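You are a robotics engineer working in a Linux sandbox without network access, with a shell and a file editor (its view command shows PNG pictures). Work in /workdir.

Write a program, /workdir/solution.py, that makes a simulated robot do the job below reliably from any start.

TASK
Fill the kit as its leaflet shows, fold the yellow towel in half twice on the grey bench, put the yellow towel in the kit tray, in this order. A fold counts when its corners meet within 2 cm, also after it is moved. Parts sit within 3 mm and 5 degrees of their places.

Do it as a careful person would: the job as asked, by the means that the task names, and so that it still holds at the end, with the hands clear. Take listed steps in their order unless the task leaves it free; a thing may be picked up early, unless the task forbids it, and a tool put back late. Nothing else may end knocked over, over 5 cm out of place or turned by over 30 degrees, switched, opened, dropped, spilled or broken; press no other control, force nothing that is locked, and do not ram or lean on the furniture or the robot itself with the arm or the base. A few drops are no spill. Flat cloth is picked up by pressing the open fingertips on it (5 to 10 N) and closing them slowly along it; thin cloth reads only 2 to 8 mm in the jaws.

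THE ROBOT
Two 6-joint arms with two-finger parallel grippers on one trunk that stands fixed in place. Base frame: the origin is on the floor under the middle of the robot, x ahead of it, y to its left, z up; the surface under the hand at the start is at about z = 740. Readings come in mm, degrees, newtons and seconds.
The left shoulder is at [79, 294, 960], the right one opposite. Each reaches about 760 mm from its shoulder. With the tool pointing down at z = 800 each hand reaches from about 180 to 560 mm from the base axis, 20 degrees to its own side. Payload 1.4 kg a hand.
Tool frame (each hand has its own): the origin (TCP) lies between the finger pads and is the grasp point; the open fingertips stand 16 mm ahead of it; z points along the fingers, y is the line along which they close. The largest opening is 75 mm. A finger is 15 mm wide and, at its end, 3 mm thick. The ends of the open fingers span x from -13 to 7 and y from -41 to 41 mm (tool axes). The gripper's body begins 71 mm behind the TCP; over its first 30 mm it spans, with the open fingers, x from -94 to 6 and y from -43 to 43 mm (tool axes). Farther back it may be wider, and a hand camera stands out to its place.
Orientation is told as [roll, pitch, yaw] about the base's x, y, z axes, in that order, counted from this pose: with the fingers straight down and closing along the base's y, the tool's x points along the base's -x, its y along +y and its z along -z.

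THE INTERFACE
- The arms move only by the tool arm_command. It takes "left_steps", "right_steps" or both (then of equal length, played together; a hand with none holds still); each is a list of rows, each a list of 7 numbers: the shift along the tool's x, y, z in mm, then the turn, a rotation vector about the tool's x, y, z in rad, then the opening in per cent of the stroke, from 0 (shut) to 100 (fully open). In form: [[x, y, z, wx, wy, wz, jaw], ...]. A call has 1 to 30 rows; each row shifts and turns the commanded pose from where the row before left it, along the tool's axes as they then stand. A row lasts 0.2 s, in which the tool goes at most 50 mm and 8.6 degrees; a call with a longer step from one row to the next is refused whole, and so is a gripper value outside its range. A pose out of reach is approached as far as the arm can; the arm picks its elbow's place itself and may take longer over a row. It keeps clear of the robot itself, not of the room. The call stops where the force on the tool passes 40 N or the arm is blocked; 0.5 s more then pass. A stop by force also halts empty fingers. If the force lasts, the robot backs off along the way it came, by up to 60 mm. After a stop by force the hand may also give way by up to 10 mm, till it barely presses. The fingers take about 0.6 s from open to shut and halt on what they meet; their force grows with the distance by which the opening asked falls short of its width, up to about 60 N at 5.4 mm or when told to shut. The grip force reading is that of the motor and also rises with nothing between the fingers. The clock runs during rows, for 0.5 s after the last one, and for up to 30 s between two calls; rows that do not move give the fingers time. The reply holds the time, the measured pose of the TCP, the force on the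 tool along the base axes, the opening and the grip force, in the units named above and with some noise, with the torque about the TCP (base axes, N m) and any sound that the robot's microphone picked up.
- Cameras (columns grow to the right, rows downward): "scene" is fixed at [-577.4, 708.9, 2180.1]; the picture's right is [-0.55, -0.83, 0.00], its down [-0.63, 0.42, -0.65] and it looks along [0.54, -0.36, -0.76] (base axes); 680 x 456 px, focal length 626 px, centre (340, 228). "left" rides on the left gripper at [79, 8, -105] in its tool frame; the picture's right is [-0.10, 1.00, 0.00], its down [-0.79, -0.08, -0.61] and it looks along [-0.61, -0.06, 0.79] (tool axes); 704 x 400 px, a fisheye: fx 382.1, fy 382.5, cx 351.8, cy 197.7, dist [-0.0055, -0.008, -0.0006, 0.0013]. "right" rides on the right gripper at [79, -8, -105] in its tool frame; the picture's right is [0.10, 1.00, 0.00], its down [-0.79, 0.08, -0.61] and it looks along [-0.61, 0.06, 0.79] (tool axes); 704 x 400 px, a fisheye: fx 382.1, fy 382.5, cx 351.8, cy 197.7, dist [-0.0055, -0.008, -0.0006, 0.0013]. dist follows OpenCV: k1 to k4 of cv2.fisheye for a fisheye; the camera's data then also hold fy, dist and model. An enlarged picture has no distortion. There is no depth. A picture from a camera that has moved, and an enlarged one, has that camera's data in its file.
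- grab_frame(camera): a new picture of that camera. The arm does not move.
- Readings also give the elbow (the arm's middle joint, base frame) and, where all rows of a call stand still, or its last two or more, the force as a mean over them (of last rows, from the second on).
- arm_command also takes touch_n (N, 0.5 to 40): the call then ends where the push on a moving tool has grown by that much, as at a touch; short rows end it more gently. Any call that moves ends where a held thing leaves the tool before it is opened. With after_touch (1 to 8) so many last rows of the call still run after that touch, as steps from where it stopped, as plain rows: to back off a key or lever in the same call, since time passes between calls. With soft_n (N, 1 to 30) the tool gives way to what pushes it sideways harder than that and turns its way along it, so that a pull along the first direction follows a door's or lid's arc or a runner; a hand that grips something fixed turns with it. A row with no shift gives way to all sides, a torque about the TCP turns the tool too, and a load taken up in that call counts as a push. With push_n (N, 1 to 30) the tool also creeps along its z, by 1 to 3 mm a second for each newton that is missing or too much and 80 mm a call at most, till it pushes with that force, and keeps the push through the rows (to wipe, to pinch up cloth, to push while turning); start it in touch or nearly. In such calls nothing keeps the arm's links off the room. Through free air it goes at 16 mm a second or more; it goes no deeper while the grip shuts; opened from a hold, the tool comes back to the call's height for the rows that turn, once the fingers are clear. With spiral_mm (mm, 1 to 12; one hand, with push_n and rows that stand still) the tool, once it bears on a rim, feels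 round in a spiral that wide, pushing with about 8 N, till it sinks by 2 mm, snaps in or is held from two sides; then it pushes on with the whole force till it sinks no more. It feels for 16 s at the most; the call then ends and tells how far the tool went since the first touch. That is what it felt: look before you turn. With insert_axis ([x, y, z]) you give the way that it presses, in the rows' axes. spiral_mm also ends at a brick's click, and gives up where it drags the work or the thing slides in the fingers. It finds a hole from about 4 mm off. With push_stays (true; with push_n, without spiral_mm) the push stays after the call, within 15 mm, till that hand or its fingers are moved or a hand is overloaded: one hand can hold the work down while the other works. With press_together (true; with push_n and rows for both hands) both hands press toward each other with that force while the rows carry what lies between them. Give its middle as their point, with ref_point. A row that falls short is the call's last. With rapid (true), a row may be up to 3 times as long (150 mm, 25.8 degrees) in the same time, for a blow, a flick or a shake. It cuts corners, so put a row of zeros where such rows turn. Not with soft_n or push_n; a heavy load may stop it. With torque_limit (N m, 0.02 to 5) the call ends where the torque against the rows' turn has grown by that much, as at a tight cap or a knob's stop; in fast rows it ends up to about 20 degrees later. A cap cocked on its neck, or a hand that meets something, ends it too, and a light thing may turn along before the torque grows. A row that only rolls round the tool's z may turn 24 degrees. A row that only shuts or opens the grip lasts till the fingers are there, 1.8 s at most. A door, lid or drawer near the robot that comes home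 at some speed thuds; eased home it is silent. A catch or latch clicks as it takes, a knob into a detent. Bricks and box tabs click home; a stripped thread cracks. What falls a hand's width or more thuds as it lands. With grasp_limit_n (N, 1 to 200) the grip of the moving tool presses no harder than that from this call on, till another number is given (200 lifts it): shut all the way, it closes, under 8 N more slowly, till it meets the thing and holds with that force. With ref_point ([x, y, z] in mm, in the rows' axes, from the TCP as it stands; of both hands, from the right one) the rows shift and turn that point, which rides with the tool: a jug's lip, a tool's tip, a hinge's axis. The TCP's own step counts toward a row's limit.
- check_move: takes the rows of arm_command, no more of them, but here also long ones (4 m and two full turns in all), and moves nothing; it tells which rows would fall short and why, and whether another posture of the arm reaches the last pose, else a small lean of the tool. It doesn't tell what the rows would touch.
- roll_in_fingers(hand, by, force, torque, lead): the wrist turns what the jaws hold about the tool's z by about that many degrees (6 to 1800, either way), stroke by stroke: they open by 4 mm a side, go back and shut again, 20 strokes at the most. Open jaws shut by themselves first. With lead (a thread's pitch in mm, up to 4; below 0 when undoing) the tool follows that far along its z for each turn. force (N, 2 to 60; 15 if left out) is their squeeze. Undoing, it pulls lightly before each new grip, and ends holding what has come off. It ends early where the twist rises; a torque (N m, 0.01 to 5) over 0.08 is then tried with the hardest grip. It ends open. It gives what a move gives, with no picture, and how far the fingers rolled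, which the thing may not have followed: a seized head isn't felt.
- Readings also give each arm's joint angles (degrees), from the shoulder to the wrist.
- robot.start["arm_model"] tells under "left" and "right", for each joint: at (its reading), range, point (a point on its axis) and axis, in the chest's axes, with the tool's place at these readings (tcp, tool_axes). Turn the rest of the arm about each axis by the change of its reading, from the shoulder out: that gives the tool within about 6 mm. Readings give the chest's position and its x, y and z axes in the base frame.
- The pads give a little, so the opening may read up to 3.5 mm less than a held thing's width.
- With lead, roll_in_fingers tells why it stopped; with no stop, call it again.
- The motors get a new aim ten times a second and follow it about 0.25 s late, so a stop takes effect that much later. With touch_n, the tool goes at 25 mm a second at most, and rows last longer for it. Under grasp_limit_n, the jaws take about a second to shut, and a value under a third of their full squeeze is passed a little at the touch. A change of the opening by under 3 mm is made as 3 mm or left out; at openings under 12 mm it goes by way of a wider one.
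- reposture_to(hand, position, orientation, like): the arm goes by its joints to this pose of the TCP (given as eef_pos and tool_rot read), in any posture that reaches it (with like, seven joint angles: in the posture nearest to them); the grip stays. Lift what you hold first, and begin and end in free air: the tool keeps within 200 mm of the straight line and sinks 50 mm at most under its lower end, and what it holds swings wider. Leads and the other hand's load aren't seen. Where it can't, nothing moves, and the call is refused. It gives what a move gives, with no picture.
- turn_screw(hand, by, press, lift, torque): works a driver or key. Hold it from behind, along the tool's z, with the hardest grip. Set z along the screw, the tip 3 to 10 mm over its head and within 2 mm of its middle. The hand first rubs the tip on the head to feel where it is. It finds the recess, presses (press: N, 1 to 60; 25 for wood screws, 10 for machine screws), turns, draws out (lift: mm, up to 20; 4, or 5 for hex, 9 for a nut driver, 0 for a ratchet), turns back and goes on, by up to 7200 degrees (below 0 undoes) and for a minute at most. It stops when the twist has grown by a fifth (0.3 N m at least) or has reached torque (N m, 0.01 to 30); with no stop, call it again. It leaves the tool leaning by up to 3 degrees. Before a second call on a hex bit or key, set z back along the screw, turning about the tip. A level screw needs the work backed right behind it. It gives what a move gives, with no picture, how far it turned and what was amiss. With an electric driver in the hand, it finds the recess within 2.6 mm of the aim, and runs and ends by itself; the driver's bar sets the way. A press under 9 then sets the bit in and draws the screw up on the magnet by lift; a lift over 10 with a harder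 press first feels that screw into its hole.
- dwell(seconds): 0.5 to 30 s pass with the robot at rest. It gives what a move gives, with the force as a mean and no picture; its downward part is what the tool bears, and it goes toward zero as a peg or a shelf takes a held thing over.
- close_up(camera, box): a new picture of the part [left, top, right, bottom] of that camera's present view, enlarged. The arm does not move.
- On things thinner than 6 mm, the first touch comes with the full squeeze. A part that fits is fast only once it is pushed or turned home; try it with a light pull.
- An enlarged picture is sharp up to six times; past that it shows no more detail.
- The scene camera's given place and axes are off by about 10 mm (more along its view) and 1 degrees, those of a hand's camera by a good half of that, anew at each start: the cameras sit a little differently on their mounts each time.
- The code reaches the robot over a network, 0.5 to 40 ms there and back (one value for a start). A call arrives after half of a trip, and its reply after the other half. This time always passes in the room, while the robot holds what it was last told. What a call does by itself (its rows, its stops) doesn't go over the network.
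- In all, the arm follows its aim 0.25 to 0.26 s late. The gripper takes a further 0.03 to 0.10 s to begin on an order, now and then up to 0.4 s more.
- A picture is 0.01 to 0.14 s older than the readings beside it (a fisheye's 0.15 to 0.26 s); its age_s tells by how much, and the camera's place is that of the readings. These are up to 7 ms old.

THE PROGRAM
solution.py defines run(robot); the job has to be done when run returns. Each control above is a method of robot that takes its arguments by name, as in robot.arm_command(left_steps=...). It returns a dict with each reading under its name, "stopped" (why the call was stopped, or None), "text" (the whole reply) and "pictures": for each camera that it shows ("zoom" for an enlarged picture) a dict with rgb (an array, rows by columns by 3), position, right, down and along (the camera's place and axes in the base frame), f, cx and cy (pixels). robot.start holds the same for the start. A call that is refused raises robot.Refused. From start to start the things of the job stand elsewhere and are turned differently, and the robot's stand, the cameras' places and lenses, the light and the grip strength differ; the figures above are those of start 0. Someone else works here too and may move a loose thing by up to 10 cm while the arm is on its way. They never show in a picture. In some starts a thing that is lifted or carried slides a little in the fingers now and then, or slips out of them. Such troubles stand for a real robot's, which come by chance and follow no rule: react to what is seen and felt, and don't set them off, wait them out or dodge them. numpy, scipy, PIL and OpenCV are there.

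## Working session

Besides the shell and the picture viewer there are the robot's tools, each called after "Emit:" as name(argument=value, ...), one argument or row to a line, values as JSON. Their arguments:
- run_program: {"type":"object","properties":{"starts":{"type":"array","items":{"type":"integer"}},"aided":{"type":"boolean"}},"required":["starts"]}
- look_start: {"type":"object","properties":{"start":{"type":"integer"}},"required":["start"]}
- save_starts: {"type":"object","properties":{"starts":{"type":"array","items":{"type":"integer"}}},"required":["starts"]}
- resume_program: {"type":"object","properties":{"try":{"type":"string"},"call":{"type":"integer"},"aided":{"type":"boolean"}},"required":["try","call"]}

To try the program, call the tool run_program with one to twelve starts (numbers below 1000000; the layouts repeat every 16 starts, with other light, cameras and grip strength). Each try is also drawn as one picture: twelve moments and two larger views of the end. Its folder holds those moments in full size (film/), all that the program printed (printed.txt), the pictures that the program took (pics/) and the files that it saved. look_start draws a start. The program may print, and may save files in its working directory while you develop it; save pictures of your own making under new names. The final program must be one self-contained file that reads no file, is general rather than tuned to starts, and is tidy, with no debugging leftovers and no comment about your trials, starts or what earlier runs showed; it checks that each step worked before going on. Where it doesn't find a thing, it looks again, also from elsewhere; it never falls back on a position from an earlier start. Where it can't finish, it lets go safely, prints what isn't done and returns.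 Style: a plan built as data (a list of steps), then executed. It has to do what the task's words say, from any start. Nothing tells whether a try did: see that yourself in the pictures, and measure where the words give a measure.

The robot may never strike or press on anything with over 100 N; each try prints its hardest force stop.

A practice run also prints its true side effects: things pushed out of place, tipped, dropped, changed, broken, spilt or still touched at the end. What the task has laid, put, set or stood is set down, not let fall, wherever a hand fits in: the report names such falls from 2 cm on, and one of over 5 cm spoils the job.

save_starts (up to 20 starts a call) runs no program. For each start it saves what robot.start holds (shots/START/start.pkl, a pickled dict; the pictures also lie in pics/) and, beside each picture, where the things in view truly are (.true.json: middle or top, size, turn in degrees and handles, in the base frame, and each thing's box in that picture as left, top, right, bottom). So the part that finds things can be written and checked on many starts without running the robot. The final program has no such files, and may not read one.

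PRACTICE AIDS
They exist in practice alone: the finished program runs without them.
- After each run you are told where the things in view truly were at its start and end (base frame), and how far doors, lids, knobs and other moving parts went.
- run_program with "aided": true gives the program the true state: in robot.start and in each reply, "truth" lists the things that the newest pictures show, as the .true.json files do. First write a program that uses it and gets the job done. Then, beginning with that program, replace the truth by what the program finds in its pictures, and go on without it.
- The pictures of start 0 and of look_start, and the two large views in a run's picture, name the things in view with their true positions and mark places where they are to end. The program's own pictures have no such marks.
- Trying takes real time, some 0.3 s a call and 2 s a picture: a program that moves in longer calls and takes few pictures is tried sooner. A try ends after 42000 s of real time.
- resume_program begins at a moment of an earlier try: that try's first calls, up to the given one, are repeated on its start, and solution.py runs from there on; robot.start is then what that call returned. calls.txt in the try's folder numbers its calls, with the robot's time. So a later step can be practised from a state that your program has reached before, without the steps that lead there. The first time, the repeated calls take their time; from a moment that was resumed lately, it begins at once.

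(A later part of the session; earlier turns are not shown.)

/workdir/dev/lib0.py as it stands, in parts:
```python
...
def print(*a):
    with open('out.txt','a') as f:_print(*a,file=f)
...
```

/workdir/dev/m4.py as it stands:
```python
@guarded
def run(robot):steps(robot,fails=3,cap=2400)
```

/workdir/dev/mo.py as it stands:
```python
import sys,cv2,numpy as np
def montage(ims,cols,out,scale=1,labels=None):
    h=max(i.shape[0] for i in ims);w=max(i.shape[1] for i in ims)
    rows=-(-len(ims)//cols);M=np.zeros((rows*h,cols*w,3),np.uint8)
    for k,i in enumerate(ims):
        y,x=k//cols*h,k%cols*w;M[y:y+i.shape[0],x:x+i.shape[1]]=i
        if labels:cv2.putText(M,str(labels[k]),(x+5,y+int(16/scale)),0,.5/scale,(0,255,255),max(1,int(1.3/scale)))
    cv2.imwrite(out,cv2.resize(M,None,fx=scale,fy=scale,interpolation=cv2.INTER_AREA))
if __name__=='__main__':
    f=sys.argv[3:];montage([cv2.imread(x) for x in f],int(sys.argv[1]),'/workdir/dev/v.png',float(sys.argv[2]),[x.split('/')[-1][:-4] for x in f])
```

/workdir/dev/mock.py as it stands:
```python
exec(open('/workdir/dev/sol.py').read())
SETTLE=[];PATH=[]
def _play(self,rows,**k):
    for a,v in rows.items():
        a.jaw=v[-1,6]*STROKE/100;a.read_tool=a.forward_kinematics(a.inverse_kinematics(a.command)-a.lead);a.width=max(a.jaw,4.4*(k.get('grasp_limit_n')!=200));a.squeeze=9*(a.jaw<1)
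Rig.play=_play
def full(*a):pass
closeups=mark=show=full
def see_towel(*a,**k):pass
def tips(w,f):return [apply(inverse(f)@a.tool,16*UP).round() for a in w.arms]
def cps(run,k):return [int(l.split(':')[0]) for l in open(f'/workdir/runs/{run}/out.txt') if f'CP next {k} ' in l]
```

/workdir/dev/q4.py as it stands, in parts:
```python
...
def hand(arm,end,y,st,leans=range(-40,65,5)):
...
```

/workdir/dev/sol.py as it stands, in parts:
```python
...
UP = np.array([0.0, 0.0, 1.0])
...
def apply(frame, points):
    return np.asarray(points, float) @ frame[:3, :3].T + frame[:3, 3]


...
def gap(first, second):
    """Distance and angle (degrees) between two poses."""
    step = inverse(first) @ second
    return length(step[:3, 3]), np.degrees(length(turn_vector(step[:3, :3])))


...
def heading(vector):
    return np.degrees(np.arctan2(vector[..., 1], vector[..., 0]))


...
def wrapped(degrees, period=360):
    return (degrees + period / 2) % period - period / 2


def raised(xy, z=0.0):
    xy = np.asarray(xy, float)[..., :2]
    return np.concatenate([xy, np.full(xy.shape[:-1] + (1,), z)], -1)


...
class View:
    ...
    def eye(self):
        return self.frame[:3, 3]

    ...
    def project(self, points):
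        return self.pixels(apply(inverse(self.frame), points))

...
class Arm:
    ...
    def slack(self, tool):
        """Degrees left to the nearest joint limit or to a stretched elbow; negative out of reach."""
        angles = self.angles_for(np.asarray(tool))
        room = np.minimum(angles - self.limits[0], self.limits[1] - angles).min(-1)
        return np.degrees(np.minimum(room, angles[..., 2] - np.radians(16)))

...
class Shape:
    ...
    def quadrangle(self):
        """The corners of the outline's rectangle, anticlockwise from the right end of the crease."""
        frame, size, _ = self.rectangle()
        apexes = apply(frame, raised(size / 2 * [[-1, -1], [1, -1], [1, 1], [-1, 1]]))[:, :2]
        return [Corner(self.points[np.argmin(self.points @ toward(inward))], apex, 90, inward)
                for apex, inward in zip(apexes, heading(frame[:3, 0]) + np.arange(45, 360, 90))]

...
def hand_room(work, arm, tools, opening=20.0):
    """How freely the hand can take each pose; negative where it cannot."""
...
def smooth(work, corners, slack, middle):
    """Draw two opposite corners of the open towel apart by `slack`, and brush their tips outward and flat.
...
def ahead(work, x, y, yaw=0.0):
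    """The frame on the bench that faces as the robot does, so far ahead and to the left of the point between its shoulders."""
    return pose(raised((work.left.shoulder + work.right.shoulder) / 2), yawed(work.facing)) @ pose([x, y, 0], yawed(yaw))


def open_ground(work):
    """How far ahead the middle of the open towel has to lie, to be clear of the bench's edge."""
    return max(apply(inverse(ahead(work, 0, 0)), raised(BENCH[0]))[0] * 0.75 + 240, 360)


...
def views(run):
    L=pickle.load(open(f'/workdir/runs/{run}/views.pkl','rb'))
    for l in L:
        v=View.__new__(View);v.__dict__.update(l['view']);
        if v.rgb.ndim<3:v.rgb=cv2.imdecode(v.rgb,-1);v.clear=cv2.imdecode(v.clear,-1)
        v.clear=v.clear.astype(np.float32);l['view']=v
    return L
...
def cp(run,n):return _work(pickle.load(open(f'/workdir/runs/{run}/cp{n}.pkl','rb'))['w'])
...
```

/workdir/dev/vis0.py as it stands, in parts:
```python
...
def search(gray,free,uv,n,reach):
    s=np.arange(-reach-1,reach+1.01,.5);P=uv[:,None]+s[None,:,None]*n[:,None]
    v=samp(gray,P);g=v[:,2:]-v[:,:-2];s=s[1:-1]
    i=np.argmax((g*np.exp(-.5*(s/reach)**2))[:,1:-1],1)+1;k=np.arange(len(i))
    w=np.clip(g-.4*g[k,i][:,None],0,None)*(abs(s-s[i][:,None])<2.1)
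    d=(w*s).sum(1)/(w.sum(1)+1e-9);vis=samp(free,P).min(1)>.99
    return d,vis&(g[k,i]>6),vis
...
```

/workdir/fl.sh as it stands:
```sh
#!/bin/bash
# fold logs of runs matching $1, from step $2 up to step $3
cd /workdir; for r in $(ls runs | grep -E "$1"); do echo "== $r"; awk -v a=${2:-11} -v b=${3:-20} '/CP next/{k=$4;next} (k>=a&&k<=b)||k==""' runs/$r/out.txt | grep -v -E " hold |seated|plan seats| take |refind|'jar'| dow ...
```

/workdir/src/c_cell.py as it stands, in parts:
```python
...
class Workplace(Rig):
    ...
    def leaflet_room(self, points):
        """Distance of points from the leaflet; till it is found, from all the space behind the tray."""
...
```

View /workdir/dev/v.png

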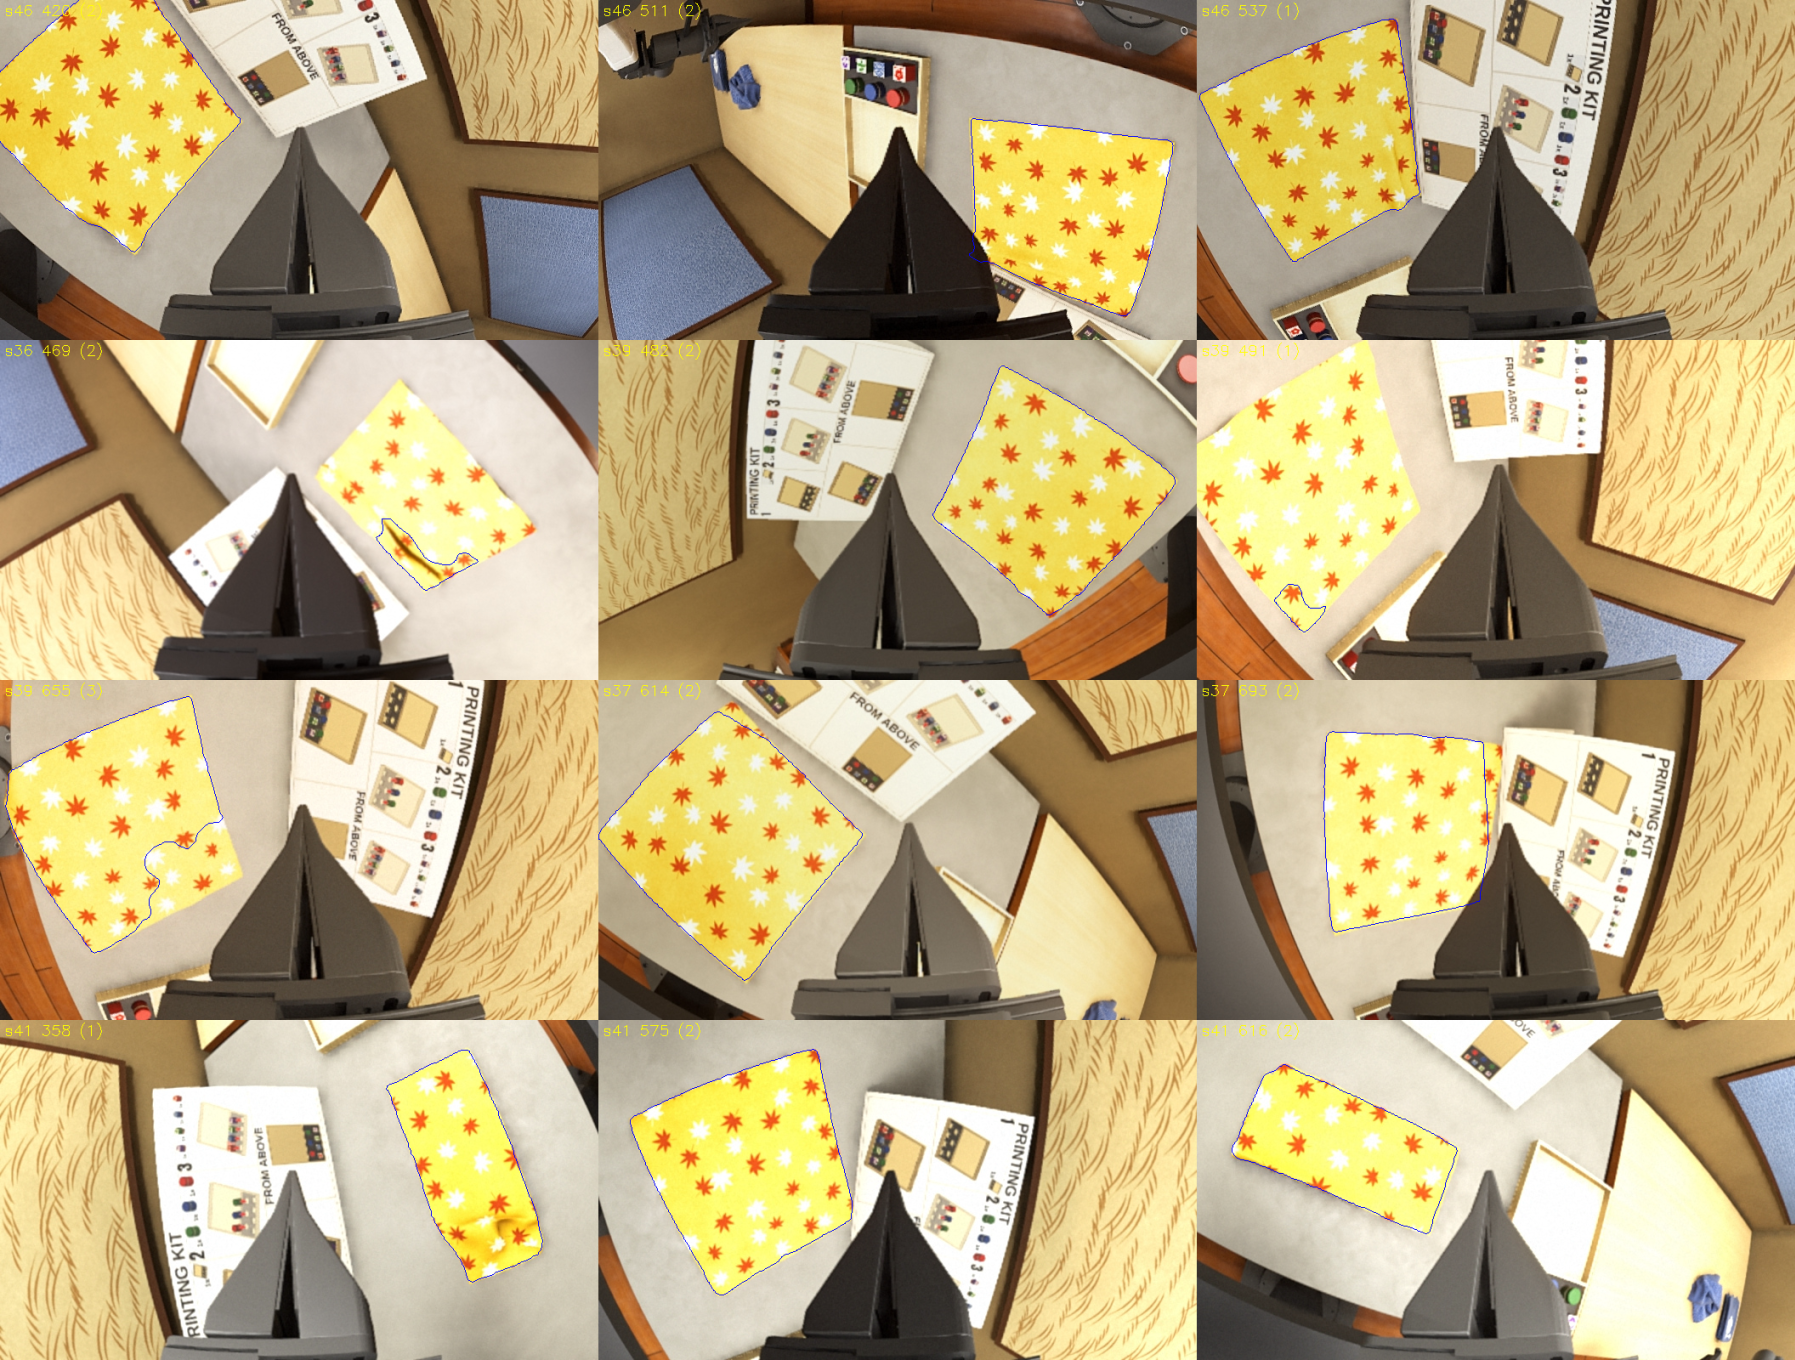

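```bash
cd /workdir && ./fl.sh '^165_start(41|38)' 13 13 'press' 170; grep -n "" runs/165_start37/calls.txt | sed -n '502,503p;689p' | cut -c1-400; sed -n '/^def balanced/,/^def [a-z]*_/p;/^def chroma/,/^$/p' src/*.py
```

```text
== 165_start38
32: cal left [1.2 2.3 1.9 1.5 1.1 0.6 0.9 0.9 1.7 1.3]
59: cal right [1.1 1 1.7 1.3 1.2 1.2 1.4 1 1.1 1.3]
503: pinch 'r',2.5 'l',2.5
503: F1 ['r',87,0,0,'l',87,0,0] [[1,132,2],[0,-133,0]] [[105,-182,5],[-136,-168,1],[-132,168,1],[138,151,2]]
504: lifted ['l',87,-1,-8,'r',86,1,-7] [[1,134,169],[1,-133,169]] [[14,-181,59],[-7,-166,30],[-8,165,30],[12,152,31]]
506: bar [[1,134,148],[-0,-133,145]] [[19,-181,41],[-1,-167,7],[-2,165,5],[17,152,8]]
506: hung 2.5/11.7N z148 2.5/11.8N z145 [[148,26,41],[128,40,7],[131,372,5],[150,359,8]]
507: laid 2.5/11.9N z7 2.5/11.7N z8 [[16,27,5],[44,40,2],[50,373,1],[50,362,3]]
511: free 0.0/36.4N z106 0.0/40.2N z110 [[16,25,5],[43,38,2],[48,371,1],[48,360,3]]
== 165_start41
31: cal left [1.4 0.4 1.1 2.4 0.8 1.7 0.8 0.3 1.2 1.2]
57: cal right [1.2 0.9 1.5 1.7 0.9 1.1 0.8 0.8 0.6 0.7]
345: pinch 'l',3.2 'r',2.5
345: F1 ['l',78,0,0,'r',78,3,0] [[4,-131,3],[1,131,1]] [[-133,169,1],[138,163,1],[120,-174,1],[-134,-165,2]]
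346: lifted ['l',78,-1,0,'r',78,4,0] [[-1,133,172],[0,-131,175]] [[3,-166,34],[1,-154,34],[-2,178,53],[20,135,35]]
348: bar [[-1,132,146],[-2,-131,147]] [[5,-167,7],[-2,-152,3],[-9,180,27],[18,135,12]]
348: hung 2.5/5.2N z146 2.5/12.2N z147 [[178,-97,7],[171,-82,3],[159,250,27],[187,205,12]]
349: laid 2.5/5.5N z12 2.5/12.1N z9 [[85,-102,7],[85,-89,4],[66,247,3],[64,225,3]]
353: free 0.0/40.6N z109 0.0/36.5N z111 [[85,-102,6],[85,-89,4],[67,247,4],[64,226,4]]
603: pinch 'l',2.5 'r',2.5
603: F1 ['l',-77,0,0,'r',-77,0,0] [[2,-132,2],[-0,136,0]] [[-131,166,1],[134,151,1],[101,-177,1],[-132,-166,1]]
604: lifted ['l',-77,1,1,'r',-78,0,0] [[2,133,172],[2,-137,172]] [[14,-167,35],[5,-154,35],[9,168,58],[1,161,34]]
606: bar [[-1,133,146],[-0,-137,146]] [[-7,-167,8],[-10,-156,7],[9,167,27],[3,161,7]]
606: hung 2.5/12.3N z146 2.5/12.4N z146 [[166,-97,8],[163,-86,7],[177,237,27],[171,231,7]]
607: laid 2.5/12.9N z9 2.5/12.7N z11 [[83,-99,1],[85,-88,1],[56,246,7],[82,231,1]]
611: free 0.0/40.7N z111 0.0/36.3N z112 [[85,-98,2],[86,-87,1],[50,246,8],[76,233,1]]
502:502 1205.1 s arm_command
503:503 1207.8 s arm_command
689:689 1802.6 s arm_command
def chroma(colours):
    """Where colours lie on the colour wheel: hue as the direction, saturation as the length."""
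    return colours @ toward(np.array([0, 120, 240])) / (colours.max(-1, keepdims=True) + 0.08)

def balanced(work, view):
    """The picture in units of the bench's own grey."""
    points = grid(*BENCH, 8)
    colours, seen = view.colours(raised(points))
    seen &= (abs(points[..., 1] - work.tray[1, 3]) > TRAY_HALF[1] + 20) & (points[..., 0] < 220)
    seen &= colours[..., 2] > 0.4 * colours[..., 0]
    colours = colours[seen] if seen.sum() > 50 else view.rgb.reshape(-1, 3)
    blueness = (colours[:, 2] + 1.0) / (colours[:, 0] + 1.0)
    greyest = colours[(blueness >= np.percentile(blueness, 40)) & (blueness <= np.percentile(blueness, 80))]
    return (cv2.GaussianBlur(view.rgb, (0, 0), 0.6) / np.median(greyest, 0)).astype(np.float32)


def top_outline(kind, count=40):
```

```bash
cd /workdir/dev && cat > t2.py <<'E'
exec(open('/workdir/dev/sol.py').read())
from mo import montage
ims=[];lab=[]
for s,n,p in ((35,615,(-139,73)),(45,643,(-125,259)),(40,564,(-109,221)),(46,631,(145,268)),(36,526,(243,50)),(42,564,(179,88))):
    V=[l for l in views(f'165_start{s}') if l['tag']=='towel' and l['n']<=n];K=[i for i,l in enumerate(V) if 'shape' in l][-3:]
    row=0
    for i in range(K[0]+1,K[2]+1):
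        l=V[i];v=l['view'];c=v.project(raised(p));S=V[min(k for k in K if k>=i)]['shape']
        M=np.array([[3.5,0,140-3.5*c[0]],[0,3.5,140-3.5*c[1]]]);im=cv2.warpAffine(v.rgb[...,::-1],M,(280,280),flags=cv2.INTER_CUBIC)
        cv2.polylines(im,[np.int32(v.project(raised(S,2))*3.5+M[:,2])],True,(255,0,0),1);ims.append(im);lab.append(f"s{s} {v.eye.round().astype(int)}")
    while len(ims)%6:ims.append(0*im);lab.append('')
montage(ims,6,'v.png',.9,lab)
E
python3 t2.py
```

```text
(no output)
```

View /workdir/dev/v.png

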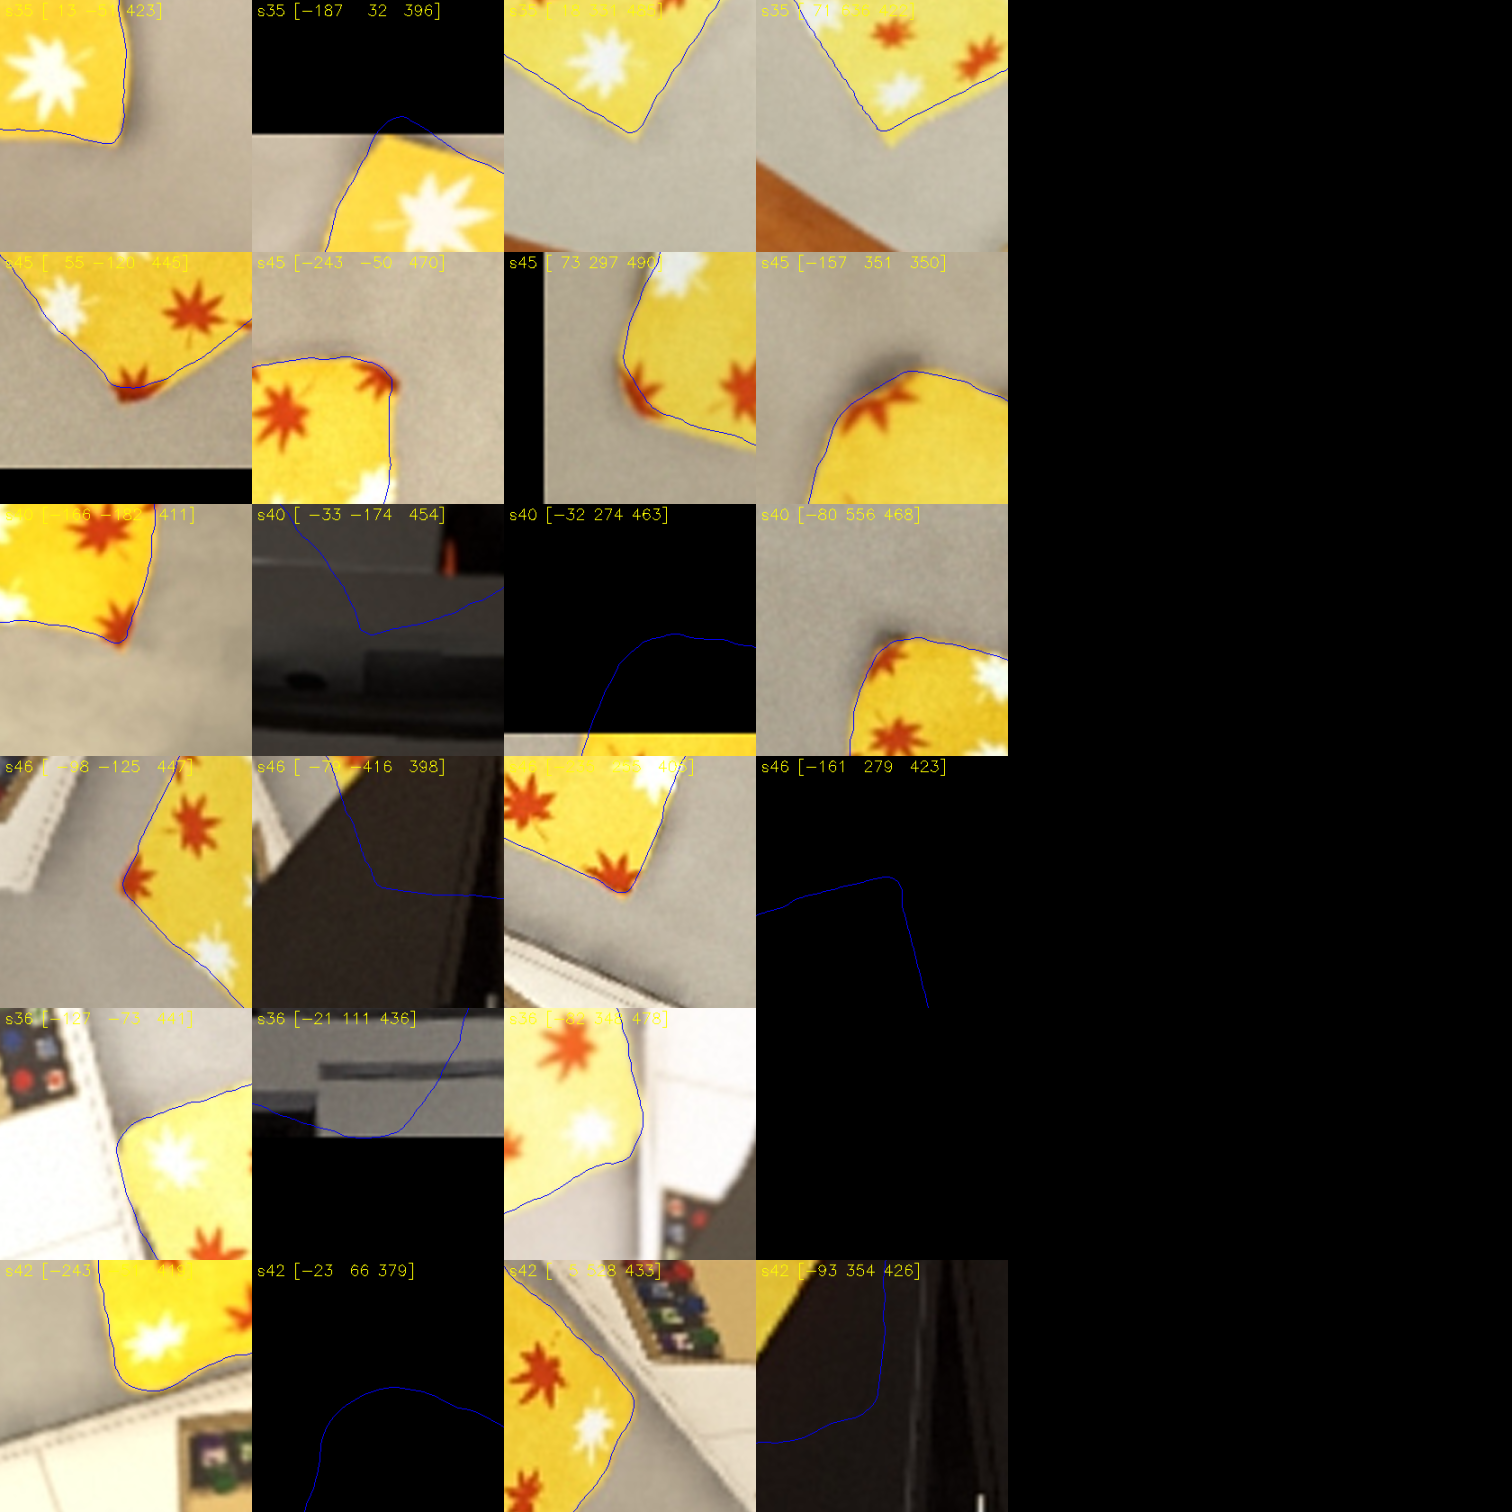

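```bash
cd /workdir && cat > dev/w9.py <<'E'
import sys,os,re,numpy as np
for r in sorted(os.listdir('/workdir/runs')):
    if not re.search(sys.argv[1],r):continue
    L=open(f'/workdir/runs/{r}/out.txt').read().split('\n')
    for i,l in enumerate(L):
        if ' F1 ' in l:
            c=np.array(eval(l.split(' ')[-1]));j=i-1;st=[]
            while ' press ' not in L[j]:
                m=re.search(r'row (\d+) (.)',L[j]);st+=[m[1]+m[2]] if m else [];j-=1
            h=np.array(eval(next(x for x in L[i:] if ' lifted ' in x).split(' ')[-1]))
            print(r[:3],r[9:],re.search(r"F1 (\[.*?\])",l)[1].replace(' ',''),'x',abs(c[:,0]),'y',abs(c[:,1]),'z',h[:,2],L[i-1].split('pinch')[-1].replace("'",''),st[::-1],L[j].split('press')[1] if len(sys.argv)>2 else '')
E
python3 dev/w9.py '^15[489]|^165' | tr -d "',"; grep -A8 "^59[5-9]" runs/165_start41/out.txt | cut -c1-150 | head -12; sed -n 595,606p runs/165_start41/calls.txt | tr '\n' ';'
```

```text
595: CP next 13 uncurl_corners t 1515.9 2042
602: press [-0.8 0.2 -2.3] [-4.4 0.5 -0.6]
603: pinch 'l', 2.5 'r', 2.5
603: F1 ['l', -77, 0, 0, 'r', -77, 0, 0] [[2., -132., 2.], [-0., 136., 0.]] [[-131,166,1],[134,151,1],[101,-177,1],[-132,-166,1]]
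604: lifted ['l', -77, 1, 1, 'r', -78, 0, 0] [[2., 133., 172.], [2., -137., 172.]] [[14,-167,35],[5,-154,35],[9,168,58],[1,161,34]]
606: bar [[-1., 133., 146.], [-0., -137., 146.]] [[-7,-167,8],[-10,-156,7],[9,167,27],[3,161,7]]
606: hung 2.5/12.3N z146 2.5/12.4N z146 [[166,-97,8],[163,-86,7],[177,237,27],[171,231,7]]
607: laid 2.5/12.9N z9 2.5/12.7N z11 [[83,-99,1],[85,-88,1],[56,246,7],[82,231,1]]
611: free 0.0/40.7N z111 0.0/36.3N z112 [[85,-98,2],[86,-87,1],[50,246,8],[76,233,1]]
595 1515.9 s dwell;596 1519.4 s arm_command;597 1523.8 s arm_command;598 1525.9 s arm_command;599 1527.2 s arm_command;600 1528.2 s arm_command;601 1529.1 s arm_command;602 1530.8 s arm_command;603 1537.6 s arm_command;604 1541.1 s arm_command;605 1543.4 s arm_command;606 1545.1 s arm_command;Traceback (most recent call last):
  File "/workdir/dev/w9.py", line 8, in <module>
    while ' press ' not in L[j]:
                           ~^^^
IndexError: list index out of range
```

```bash
cd /workdir && sed -i "s/while ' press ' not in L\[j\]:/while j>i-8 and ' press ' not in L[j]:/" dev/w9.py; python3 dev/w9.py '^15[89]|^165' | tr -d "',"
```

```text
158 1 [l84-30r8400] x [136 130 133 132] y [168 170 164 164] z [31 36 34 34]  l 2.5 r 2.5 [] 
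158 10 [l8300r8330] x [139 129 138 133] y [170 168 163 166] z [39 34 25 25]  l 2.5 r 2.5 [] 
158 11 [l8600r8660] x [153 146 151 141] y [158 159 156 156] z [25 29 26 23]  l 2.4 r 2.4 [10l] 
158 12 [r9700l9700] x [136 133 128 113] y [166 165 166 165] z [33 28 55 51]  r 2.4 l 2.6 [] 
158 14 [r9500l9500] x [134 134 135 127] y [165 164 167 162] z [33 34 34 37]  r 2.3 l 2.3 [] 
158 3 [l8000r8030] x [129 135 143 140] y [175 178 159 155] z [31 32 28 53]  l 2.4 r 2.4 [8l] 
158 6 [l83-30r8300] x [134 137 133 137] y [172 172 164 165] z [37 36 29 29]  l 2.4 r 2.4 [] 
158 7 [l83-30r8300] x [135 133 139 131] y [164 170 166 169] z [32 31 27 31]  l 2.3 r 2.5 [] 
159 11 [r9630l9600] x [148 145 148 145] y [158 160 162 156] z [24 28 28 28]  r 2.4 l 2.4 [] 
159 12 [l8800r8800] x [132 130 138 127] y [170 163 169 165] z [35 42 31 34]  l 2.4 r 2.4 [] 
159 13 [r9200l9200] x [134 134 129 138] y [166 168 168 166] z [31 31 32 35]  r 2.3 l 2.6 [] 
159 14 [l8200r8230] x [130 137 136 127] y [168 164 168 159] z [39 35 35 39]  l 2.3 r 2.3 [] 
159 15 [l9500r9500] x [128 137 135 134] y [169 159 170 166] z [31 33 29 36]  l 2.3 r 2.3 [] 
159 4 [r9500l9500] x [134 131 132 134] y [165 171 165 166] z [32 38 33 35]  r 2.4 l 2.4 [] 
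159 6 [r-74-30l-7400] x [135 135 135 131] y [165 165 167 168] z [26 27 29 32]  r 2.4 l 2.4 [] 
159 7 [r9300l93-30] x [151 145 120 147] y [156 159 167 146] z [23 36 49 24]  r 2.7 l 2.5 [10l] 
165 33 [l-7800r-78-30] x [141 134 132 135] y [168 168 169 168] z [32 32 32 33]  l 2.4 r 2.4 [] 
165 35 [r8030l8000] x [135 132 133 135] y [165 167 167 167] z [32 35 30 31]  r 2.6 l 2.3 [] 
165 36 [l-7760r-7700] x [145 132 146 149] y [162 136 158 158] z [26 35 22 24]  l 2.5 r 2.7 [9l] 
165 38 [r8700l8700] x [105 136 132 138] y [182 168 168 151] z [59 30 30 31]  r 2.5 l 2.5 [] 
165 40 [r8400l84-30] x [129 136 130 131] y [171 167 170 162] z [36 31 33 40]  r 2.6 l 2.6 [] 
165 41 [l7800r7830] x [133 138 120 134] y [169 163 174 165] z [34 34 53 35]  l 3.2 r 2.5 [] 
165 41 [l-7700r-7700] x [131 134 101 132] y [166 151 177 166] z [35 35 58 34]  l 2.5 r 2.5 [] 
165 42 [r9630l9600] x [146 147 147 148] y [158 155 159 160] z [30 27 24 28]  r 2.5 l 2.5 [9r] 
165 45 [l8700r8700] x [134 135 132 129] y [172 171 166 157] z [31 33 29 43]  l 2.3 r 2.3 [] 
165 46 [r9200l9200] x [133 137 132 133] y [167 168 170 167] z [42 38 33 34]  r 2.4 l 2.4 [] 
```

```bash
cd /workdir/dev && cat > t3.py <<'E'
exec(open('mock.py').read())
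def shaped(r,n):
    import glob
    w=cp(r,max(k for k in [int(f.split('cp')[-1][:-4]) for f in glob.glob(f'../runs/{r}/cp*.pkl')] if k<=n))
    w.towel.points=[l for l in views(r) if 'shape' in l and l['n']<=n][-1]['shape'];w.towel.free=np.ones(len(w.towel.points),bool);return w
if __name__=='__main__':
  _e=eased
  def eased(w,t,*a):
    o=_e(w,t,*a);print('   ',[(a.hand[0],apply(t[a],16*UP).round().tolist(),round(gap(t[a],o[a])[1]),round(float(a.slack(o[a]))),round(float(hand_room(w,a,o[a][None])[0])),round(float(w.leaflet_room(apply(t[a],16*UP))))) for a in t if t[a][0,3]>50]);return o
  for r,n,sl in(('165_start37',496,34),('165_start37',683,22),('165_start37',554,65),('165_start41',562,16)):
    w=shaped(r,n);q=w.towel.quadrangle();d=int((abs(wrapped(q[0].inward+45,180))>45)^(r[-1]=='1'))
    print(r,n,ahead(w,open_ground(w),50)[:2,3],w.leaflet[0][:2,3],heading(w.leaflet[0][:3,0]))
    smooth(w,q[d::2],sl,ahead(w,open_ground(w),50)[:2,3])
E
python3 t3.py; grep " shape \| smooth " ../runs/165_start37/out.txt | sed -n '7,19p' | cut -c1-150
```

```text
165_start37 496 [ 26.9 109.7] [200.   75.9] 3.0000000000000004
smooth [('l', 32, 0, 0), ('r', 32, 18, 0)] 34
    [('r', [159.0, -154.0, 86.0], 0, 40, 10, 90)]
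    [('r', [155.0, -34.0, 17.0], 0, 33, 10, 52)]
    [('r', [155.0, -34.0, 4.0], 0, 34, 10, 46)]
    [('r', [155.0, -34.0, 2.0], 0, 34, 10, 45)]
    [('r', [155.0, -34.0, 2.0], 0, 34, 10, 45)]
    [('r', [164.0, -48.0, 2.0], 0, 32, 7, 38)]
    [('r', [164.0, -48.0, 8.0], 0, 32, 10, 41)]
    [('r', [180.0, -73.0, 7.0], 8, 45, 7, 28)]
    [('r', [179.0, -72.0, 3.0], 8, 46, 6, 27)]
    [('r', [179.0, -72.0, 2.0], 8, 46, 5, 26)]
    [('r', [179.0, -72.0, 22.0], 0, 27, 5, 36)]
    [('r', [179.0, -72.0, 92.0], 0, 18, 10, 71)]
    [('r', [179.0, -72.0, 22.0], 0, 27, 5, 36)]
    [('r', [179.0, -72.0, 92.0], 0, 18, 10, 71)]
165_start37 683 [ 26.9 109.7] [200.   75.9] 3.0000000000000004
smooth [('l', 35, 0, 0), ('r', 35, 15, 0)] 22
    [('r', [151.0, -154.0, 86.0], 0, 38, 10, 96)]
    [('r', [148.0, -35.0, 17.0], 0, 29, 10, 59)]
    [('r', [148.0, -35.0, 4.0], 0, 30, 10, 52)]
    [('r', [148.0, -35.0, 2.0], 0, 30, 10, 51)]
    [('r', [148.0, -35.0, 2.0], 0, 30, 10, 51)]
    [('r', [156.0, -47.0, 2.0], 0, 28, 8, 44)]
    [('r', [156.0, -47.0, 8.0], 0, 28, 10, 47)]
    [('r', [173.0, -72.0, 7.0], 8, 42, 10, 33)]
    [('r', [172.0, -70.0, 3.0], 8, 42, 9, 32)]
    [('r', [172.0, -70.0, 2.0], 8, 42, 8, 32)]
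    [('r', [172.0, -70.0, 22.0], 0, 22, 5, 42)]
    [('r', [172.0, -70.0, 92.0], 0, 12, 10, 77)]
    [('r', [172.0, -70.0, 22.0], 0, 22, 5, 42)]
    [('r', [172.0, -70.0, 92.0], 0, 12, 10, 77)]
165_start37 554 [ 26.9 109.7] [200.   75.9] 3.0000000000000004
smooth [('r', 32, 3, 0), ('l', 32, 0, 0)] 65
    [('r', [119.0, -163.0, 85.0], 0, 25, 10, 125)]
    [('r', [116.0, -43.0, 15.0], 0, 15, 10, 86)]
    [('r', [116.0, -43.0, 2.0], 0, 16, 10, 80)]
    [('r', [116.0, -43.0, 0.0], 0, 16, 10, 79)]
    [('r', [116.0, -43.0, 0.0], 0, 16, 10, 79)]
    [('r', [128.0, -64.0, 0.0], 0, 14, 10, 69)]
    [('r', [128.0, -64.0, 6.0], 0, 13, 10, 72)]
    [('r', [144.0, -89.0, 5.0], 8, 32, 10, 58)]
    [('r', [143.0, -87.0, 1.0], 8, 32, 9, 57)]
    [('r', [143.0, -87.0, 0.0], 8, 32, 8, 57)]
    [('r', [143.0, -87.0, 20.0], 0, 6, 4, 67)]
    [('r', [143.0, -87.0, 90.0], 8, 23, 10, 102)]
    [('r', [143.0, -87.0, 20.0], 0, 6, 4, 67)]
    [('r', [143.0, -87.0, 90.0], 0, 23, 10, 102)]
165_start41 562 [ 20.1 108. ] [242.3  39.5] -9.0
smooth [('l', -31, 9, 0), ('r', -31, 0, 0)] 16
    [('l', [148.0, 415.0, 87.0], 0, 8, 6, 225)]
    [('l', [154.0, 295.0, 16.0], 0, 15, 10, 120)]
    [('l', [154.0, 295.0, 3.0], 0, 16, 10, 114)]
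    [('l', [154.0, 295.0, 1.0], 0, 16, 10, 113)]
    [('l', [154.0, 295.0, 1.0], 0, 16, 10, 113)]
    [('l', [154.0, 295.0, 1.0], 0, 16, 10, 113)]
    [('l', [154.0, 295.0, 7.0], 0, 15, 10, 116)]
    [('l', [169.0, 321.0, 6.0], 8, 31, 10, 115)]
    [('l', [168.0, 319.0, 2.0], 8, 31, 9, 113)]
    [('l', [168.0, 319.0, 1.0], 8, 31, 8, 113)]
    [('l', [168.0, 319.0, 21.0], 8, 30, 10, 122)]
    [('l', [168.0, 319.0, 91.0], 8, 22, 10, 154)]
    [('l', [168.0, 319.0, 21.0], 0, 30, 10, 122)]
    [('l', [168.0, 319.0, 91.0], 0, 22, 10, 154)]
450: shape 0.5 [-50. 158.] 16 [203. 285.] 50 [[87,51,8],[-88,-32,29],[15,213,1],[-60,329,1]]
472: shape 0.73 [34. 151.] 172 [254. 313.] 33 [[104,-15,11],[-113,12,18],[-79,316,1],[185,234,1]]
473: smooth ['l', 28, 0, 0, 'r', 28, 3, 0] 86
484: shape 0.77 [25. 137.] 164 [269. 317.] 32 [[118,-51,8],[-111,6,18],[-80,329,1],[192,209,3]]
484: smooth ['l', -52, 45, 0, 'r', 128, 0, 0] 78
496: shape 0.92 [49. 128.] 169 [300. 333.] 35 [[176,-63,7],[-129,-6,17],[-66,318,1],[187,217,1]]
496: smooth ['l', -38, 45, 0, 'r', 132, 0, 0] 34
508: shape 0.9 [58. 130.] 168 [302. 333.] 44 [[178,-64,6],[-126,0,15],[-55,321,1],[193,218,1]]
508: smooth ['l', -39, 45, 0, 'r', 131, 0, 0] 43
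520: shape 0.88 [58. 128.] 169 [295. 329.] 40 [[174,-64,6],[-130,-1,14],[-55,314,1],[194,217,1]]
520: FAIL smooth the towel the towel does not lie flat
527: shape 0.88 [60. 128.] 169 [294. 330.] 41 [[174,-64,6],[-130,-1,14],[-55,314,1],[194,217,1]]
553: shape 0.73 [41. 105.] -7 [233. 329.] 28 [6, 3, 2, -7] [[137,-74,5],[-100,-34,7],[-87,273,1],[172,255,2]]
```

```bash
cd /workdir/dev && sed -i "s/smooth(w,q\[d::2\]/smooth(w,q[1-d::2]/" t3.py && python3 t3.py | awk '/^165/{n=0} n++<13' | tr -d "'()" | sed 's/\.0//g'
```

```text
165_start37 496 [ 26.9 109.7] [200.   75.9] 3000000000000004
smooth [l, -38, 45, 0, r, 132, 0, 0] 34
    [l, [156, 364, 91], 0, 56, 10, 103]
    [l, [159, 244, 20], 0, 66, 10, 38]
    [l, [159, 244, 7], 0, 66, 4, 31]
    [l, [159, 244, 5], 8, 65, 9, 30]
    [l, [159, 244, 5], 8, 65, 9, 30]
    [l, [164, 249, 5], 8, 64, 5, 25]
    [l, [164, 249, 11], 0, 66, 8, 28]
    [l, [187, 269, 10], 41, 2, 0, 8]
    [l, [185, 268, 6], 41, 1, -1, 7]
    [l, [185, 268, 5], 41, 1, -1, 7]
    [l, [185, 268, 25], 24, 59, 3, 17]
165_start37 683 [ 26.9 109.7] [200.   75.9] 3000000000000004
smooth [l, -38, 45, 0, r, -48, 0, 0] 22
    [l, [156, 366, 91], 0, 56, 10, 104]
    [l, [159, 246, 20], 0, 66, 10, 37]
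    [l, [159, 246, 7], 0, 66, 4, 31]
    [l, [159, 246, 5], 8, 65, 9, 30]
    [l, [159, 246, 5], 8, 65, 9, 30]
    [l, [164, 250, 5], 8, 64, 5, 26]
    [l, [164, 250, 11], 0, 65, 8, 29]
    [l, [186, 270, 10], 41, 2, 0, 8]
    [l, [185, 269, 6], 41, 1, -1, 7]
    [l, [185, 269, 5], 41, 2, 0, 7]
    [l, [185, 269, 25], 24, 59, 3, 17]
165_start37 554 [ 26.9 109.7] [200.   75.9] 3000000000000004
smooth [r, -43, 0, 0, l, -43, 33, 0] 65
    [l, [148, 348, 90], 0, 56, 10, 97]
    [l, [152, 228, 19], 0, 62, 10, 44]
    [l, [152, 228, 6], 0, 62, 10, 38]
    [l, [152, 228, 4], 0, 62, 10, 37]
    [l, [152, 228, 4], 0, 62, 10, 37]
    [l, [168, 246, 4], 18, 69, 5, 22]
    [l, [168, 246, 10], 0, 57, 4, 25]
    [l, [189, 267, 9], 51, 2, 0, 6]
    [l, [187, 266, 5], 57, 2, 0, 5]
    [l, [187, 266, 4], 57, 2, 0, 4]
    [l, [187, 266, 24], 27, 64, 1, 14]
165_start41 562 [ 20.1 108. ] [242.3  39.5] -9
smooth [l, 55, 0, 0, r, 45, 42, 0] 16
    [r, [210, -99, 88], 0, 54, 10, 53]
    [r, [203, 21, 20], 0, 48, 10, 41]
    [r, [203, 21, 7], 0, 48, 10, 34]
    [r, [203, 21, 5], 0, 49, 8, 33]
    [r, [203, 21, 5], 0, 49, 8, 33]
    [r, [203, 21, 5], 0, 49, 8, 33]
    [r, [203, 21, 11], 0, 48, 10, 36]
    [r, [228, 4, 10], 41, 50, 0, 12]
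    [r, [226, 5, 6], 47, 43, 0, 12]
    [r, [226, 5, 5], 49, 2, 0, 12]
    [r, [226, 5, 25], 20, 59, 5, 22]
```

```bash
cd /workdir && wc -l src/*.py && cat go.sh mk.sh ed && ls runs | tail -15
```

```text
   496 src/a_base.py
   158 src/b_tray.py
   219 src/c_cell.py
   281 src/d_parts.py
    83 src/e_leaflet.py
   301 src/f_kit.py
   202 src/g_towel.py
   302 src/h_cloth.py
   299 src/i_fold.py
   101 src/j_plan.py
  2442 total
#!/bin/bash
cd /workdir; printf '@guarded\ndef run(robot):steps(robot,%s)\n' "$1" > dev/m4.py; ./mk.sh dev/m4.py
#!/bin/bash
cd /workdir; cat src/[a-y]_*.py dev/dbg.py "$@" > solution.py; python3 -m py_compile solution.py; cat src/[a-y]_*.py > dev/sol.py; cat >> dev/sol.py <<'F'

import pickle
np.set_printoptions(precision=1,suppress=True,linewidth=200)
VIEWS=[{}]
def log(*a):print(*a)
def views(run):
    L=pickle.load(open(f'/workdir/runs/{run}/views.pkl','rb'))
    for l in L:
        v=View.__new__(View);v.__dict__.update(l['view']);
        if v.rgb.ndim<3:v.rgb=cv2.imdecode(v.rgb,-1);v.clear=cv2.imdecode(v.clear,-1)
        v.clear=v.clear.astype(np.float32);l['view']=v
    return L
def TT(truth):
    t=truth['kit tray'];return inverse(pose([*t['centre'][:2],740],yawed(t['yaw']+90)))
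def _mk(c,d):o=c.__new__(c);o.__dict__.update(d);return o
def _work(d):
    w=_mk(Workplace,d);w.left,w.right=w.arms=[_mk(Arm,{**a,'lens':_mk(View,a['lens'])}) for a in d['arms']];w.orders=[_mk(Part,o) for o in d['orders']]
    w.parts={w.orders[i]:_mk(Part,p) for i,p in d['parts'].items()};w.filled={w.orders[i] for i in d['filled']};w.towel=d['towel'] and _mk(Shape,d['towel']);return w
def cp(run,n):return _work(pickle.load(open(f'/workdir/runs/{run}/cp{n}.pkl','rb'))['w'])
def say(*a):pass
F
echo "def rel(*a):return ''" >> dev/sol.py
grep '^def told' dev/dbg.py >> dev/sol.py
echo "def CC():return ''" >> dev/sol.py
#!/bin/bash
cd /workdir/dev; (echo "from ed import F"; cat) | python3 -
161_start0
162_start0
163_start0
165_start32
165_start33
165_start35
165_start36
165_start37
165_start38
165_start39
165_start40
165_start41
165_start42
165_start45
165_start46
```

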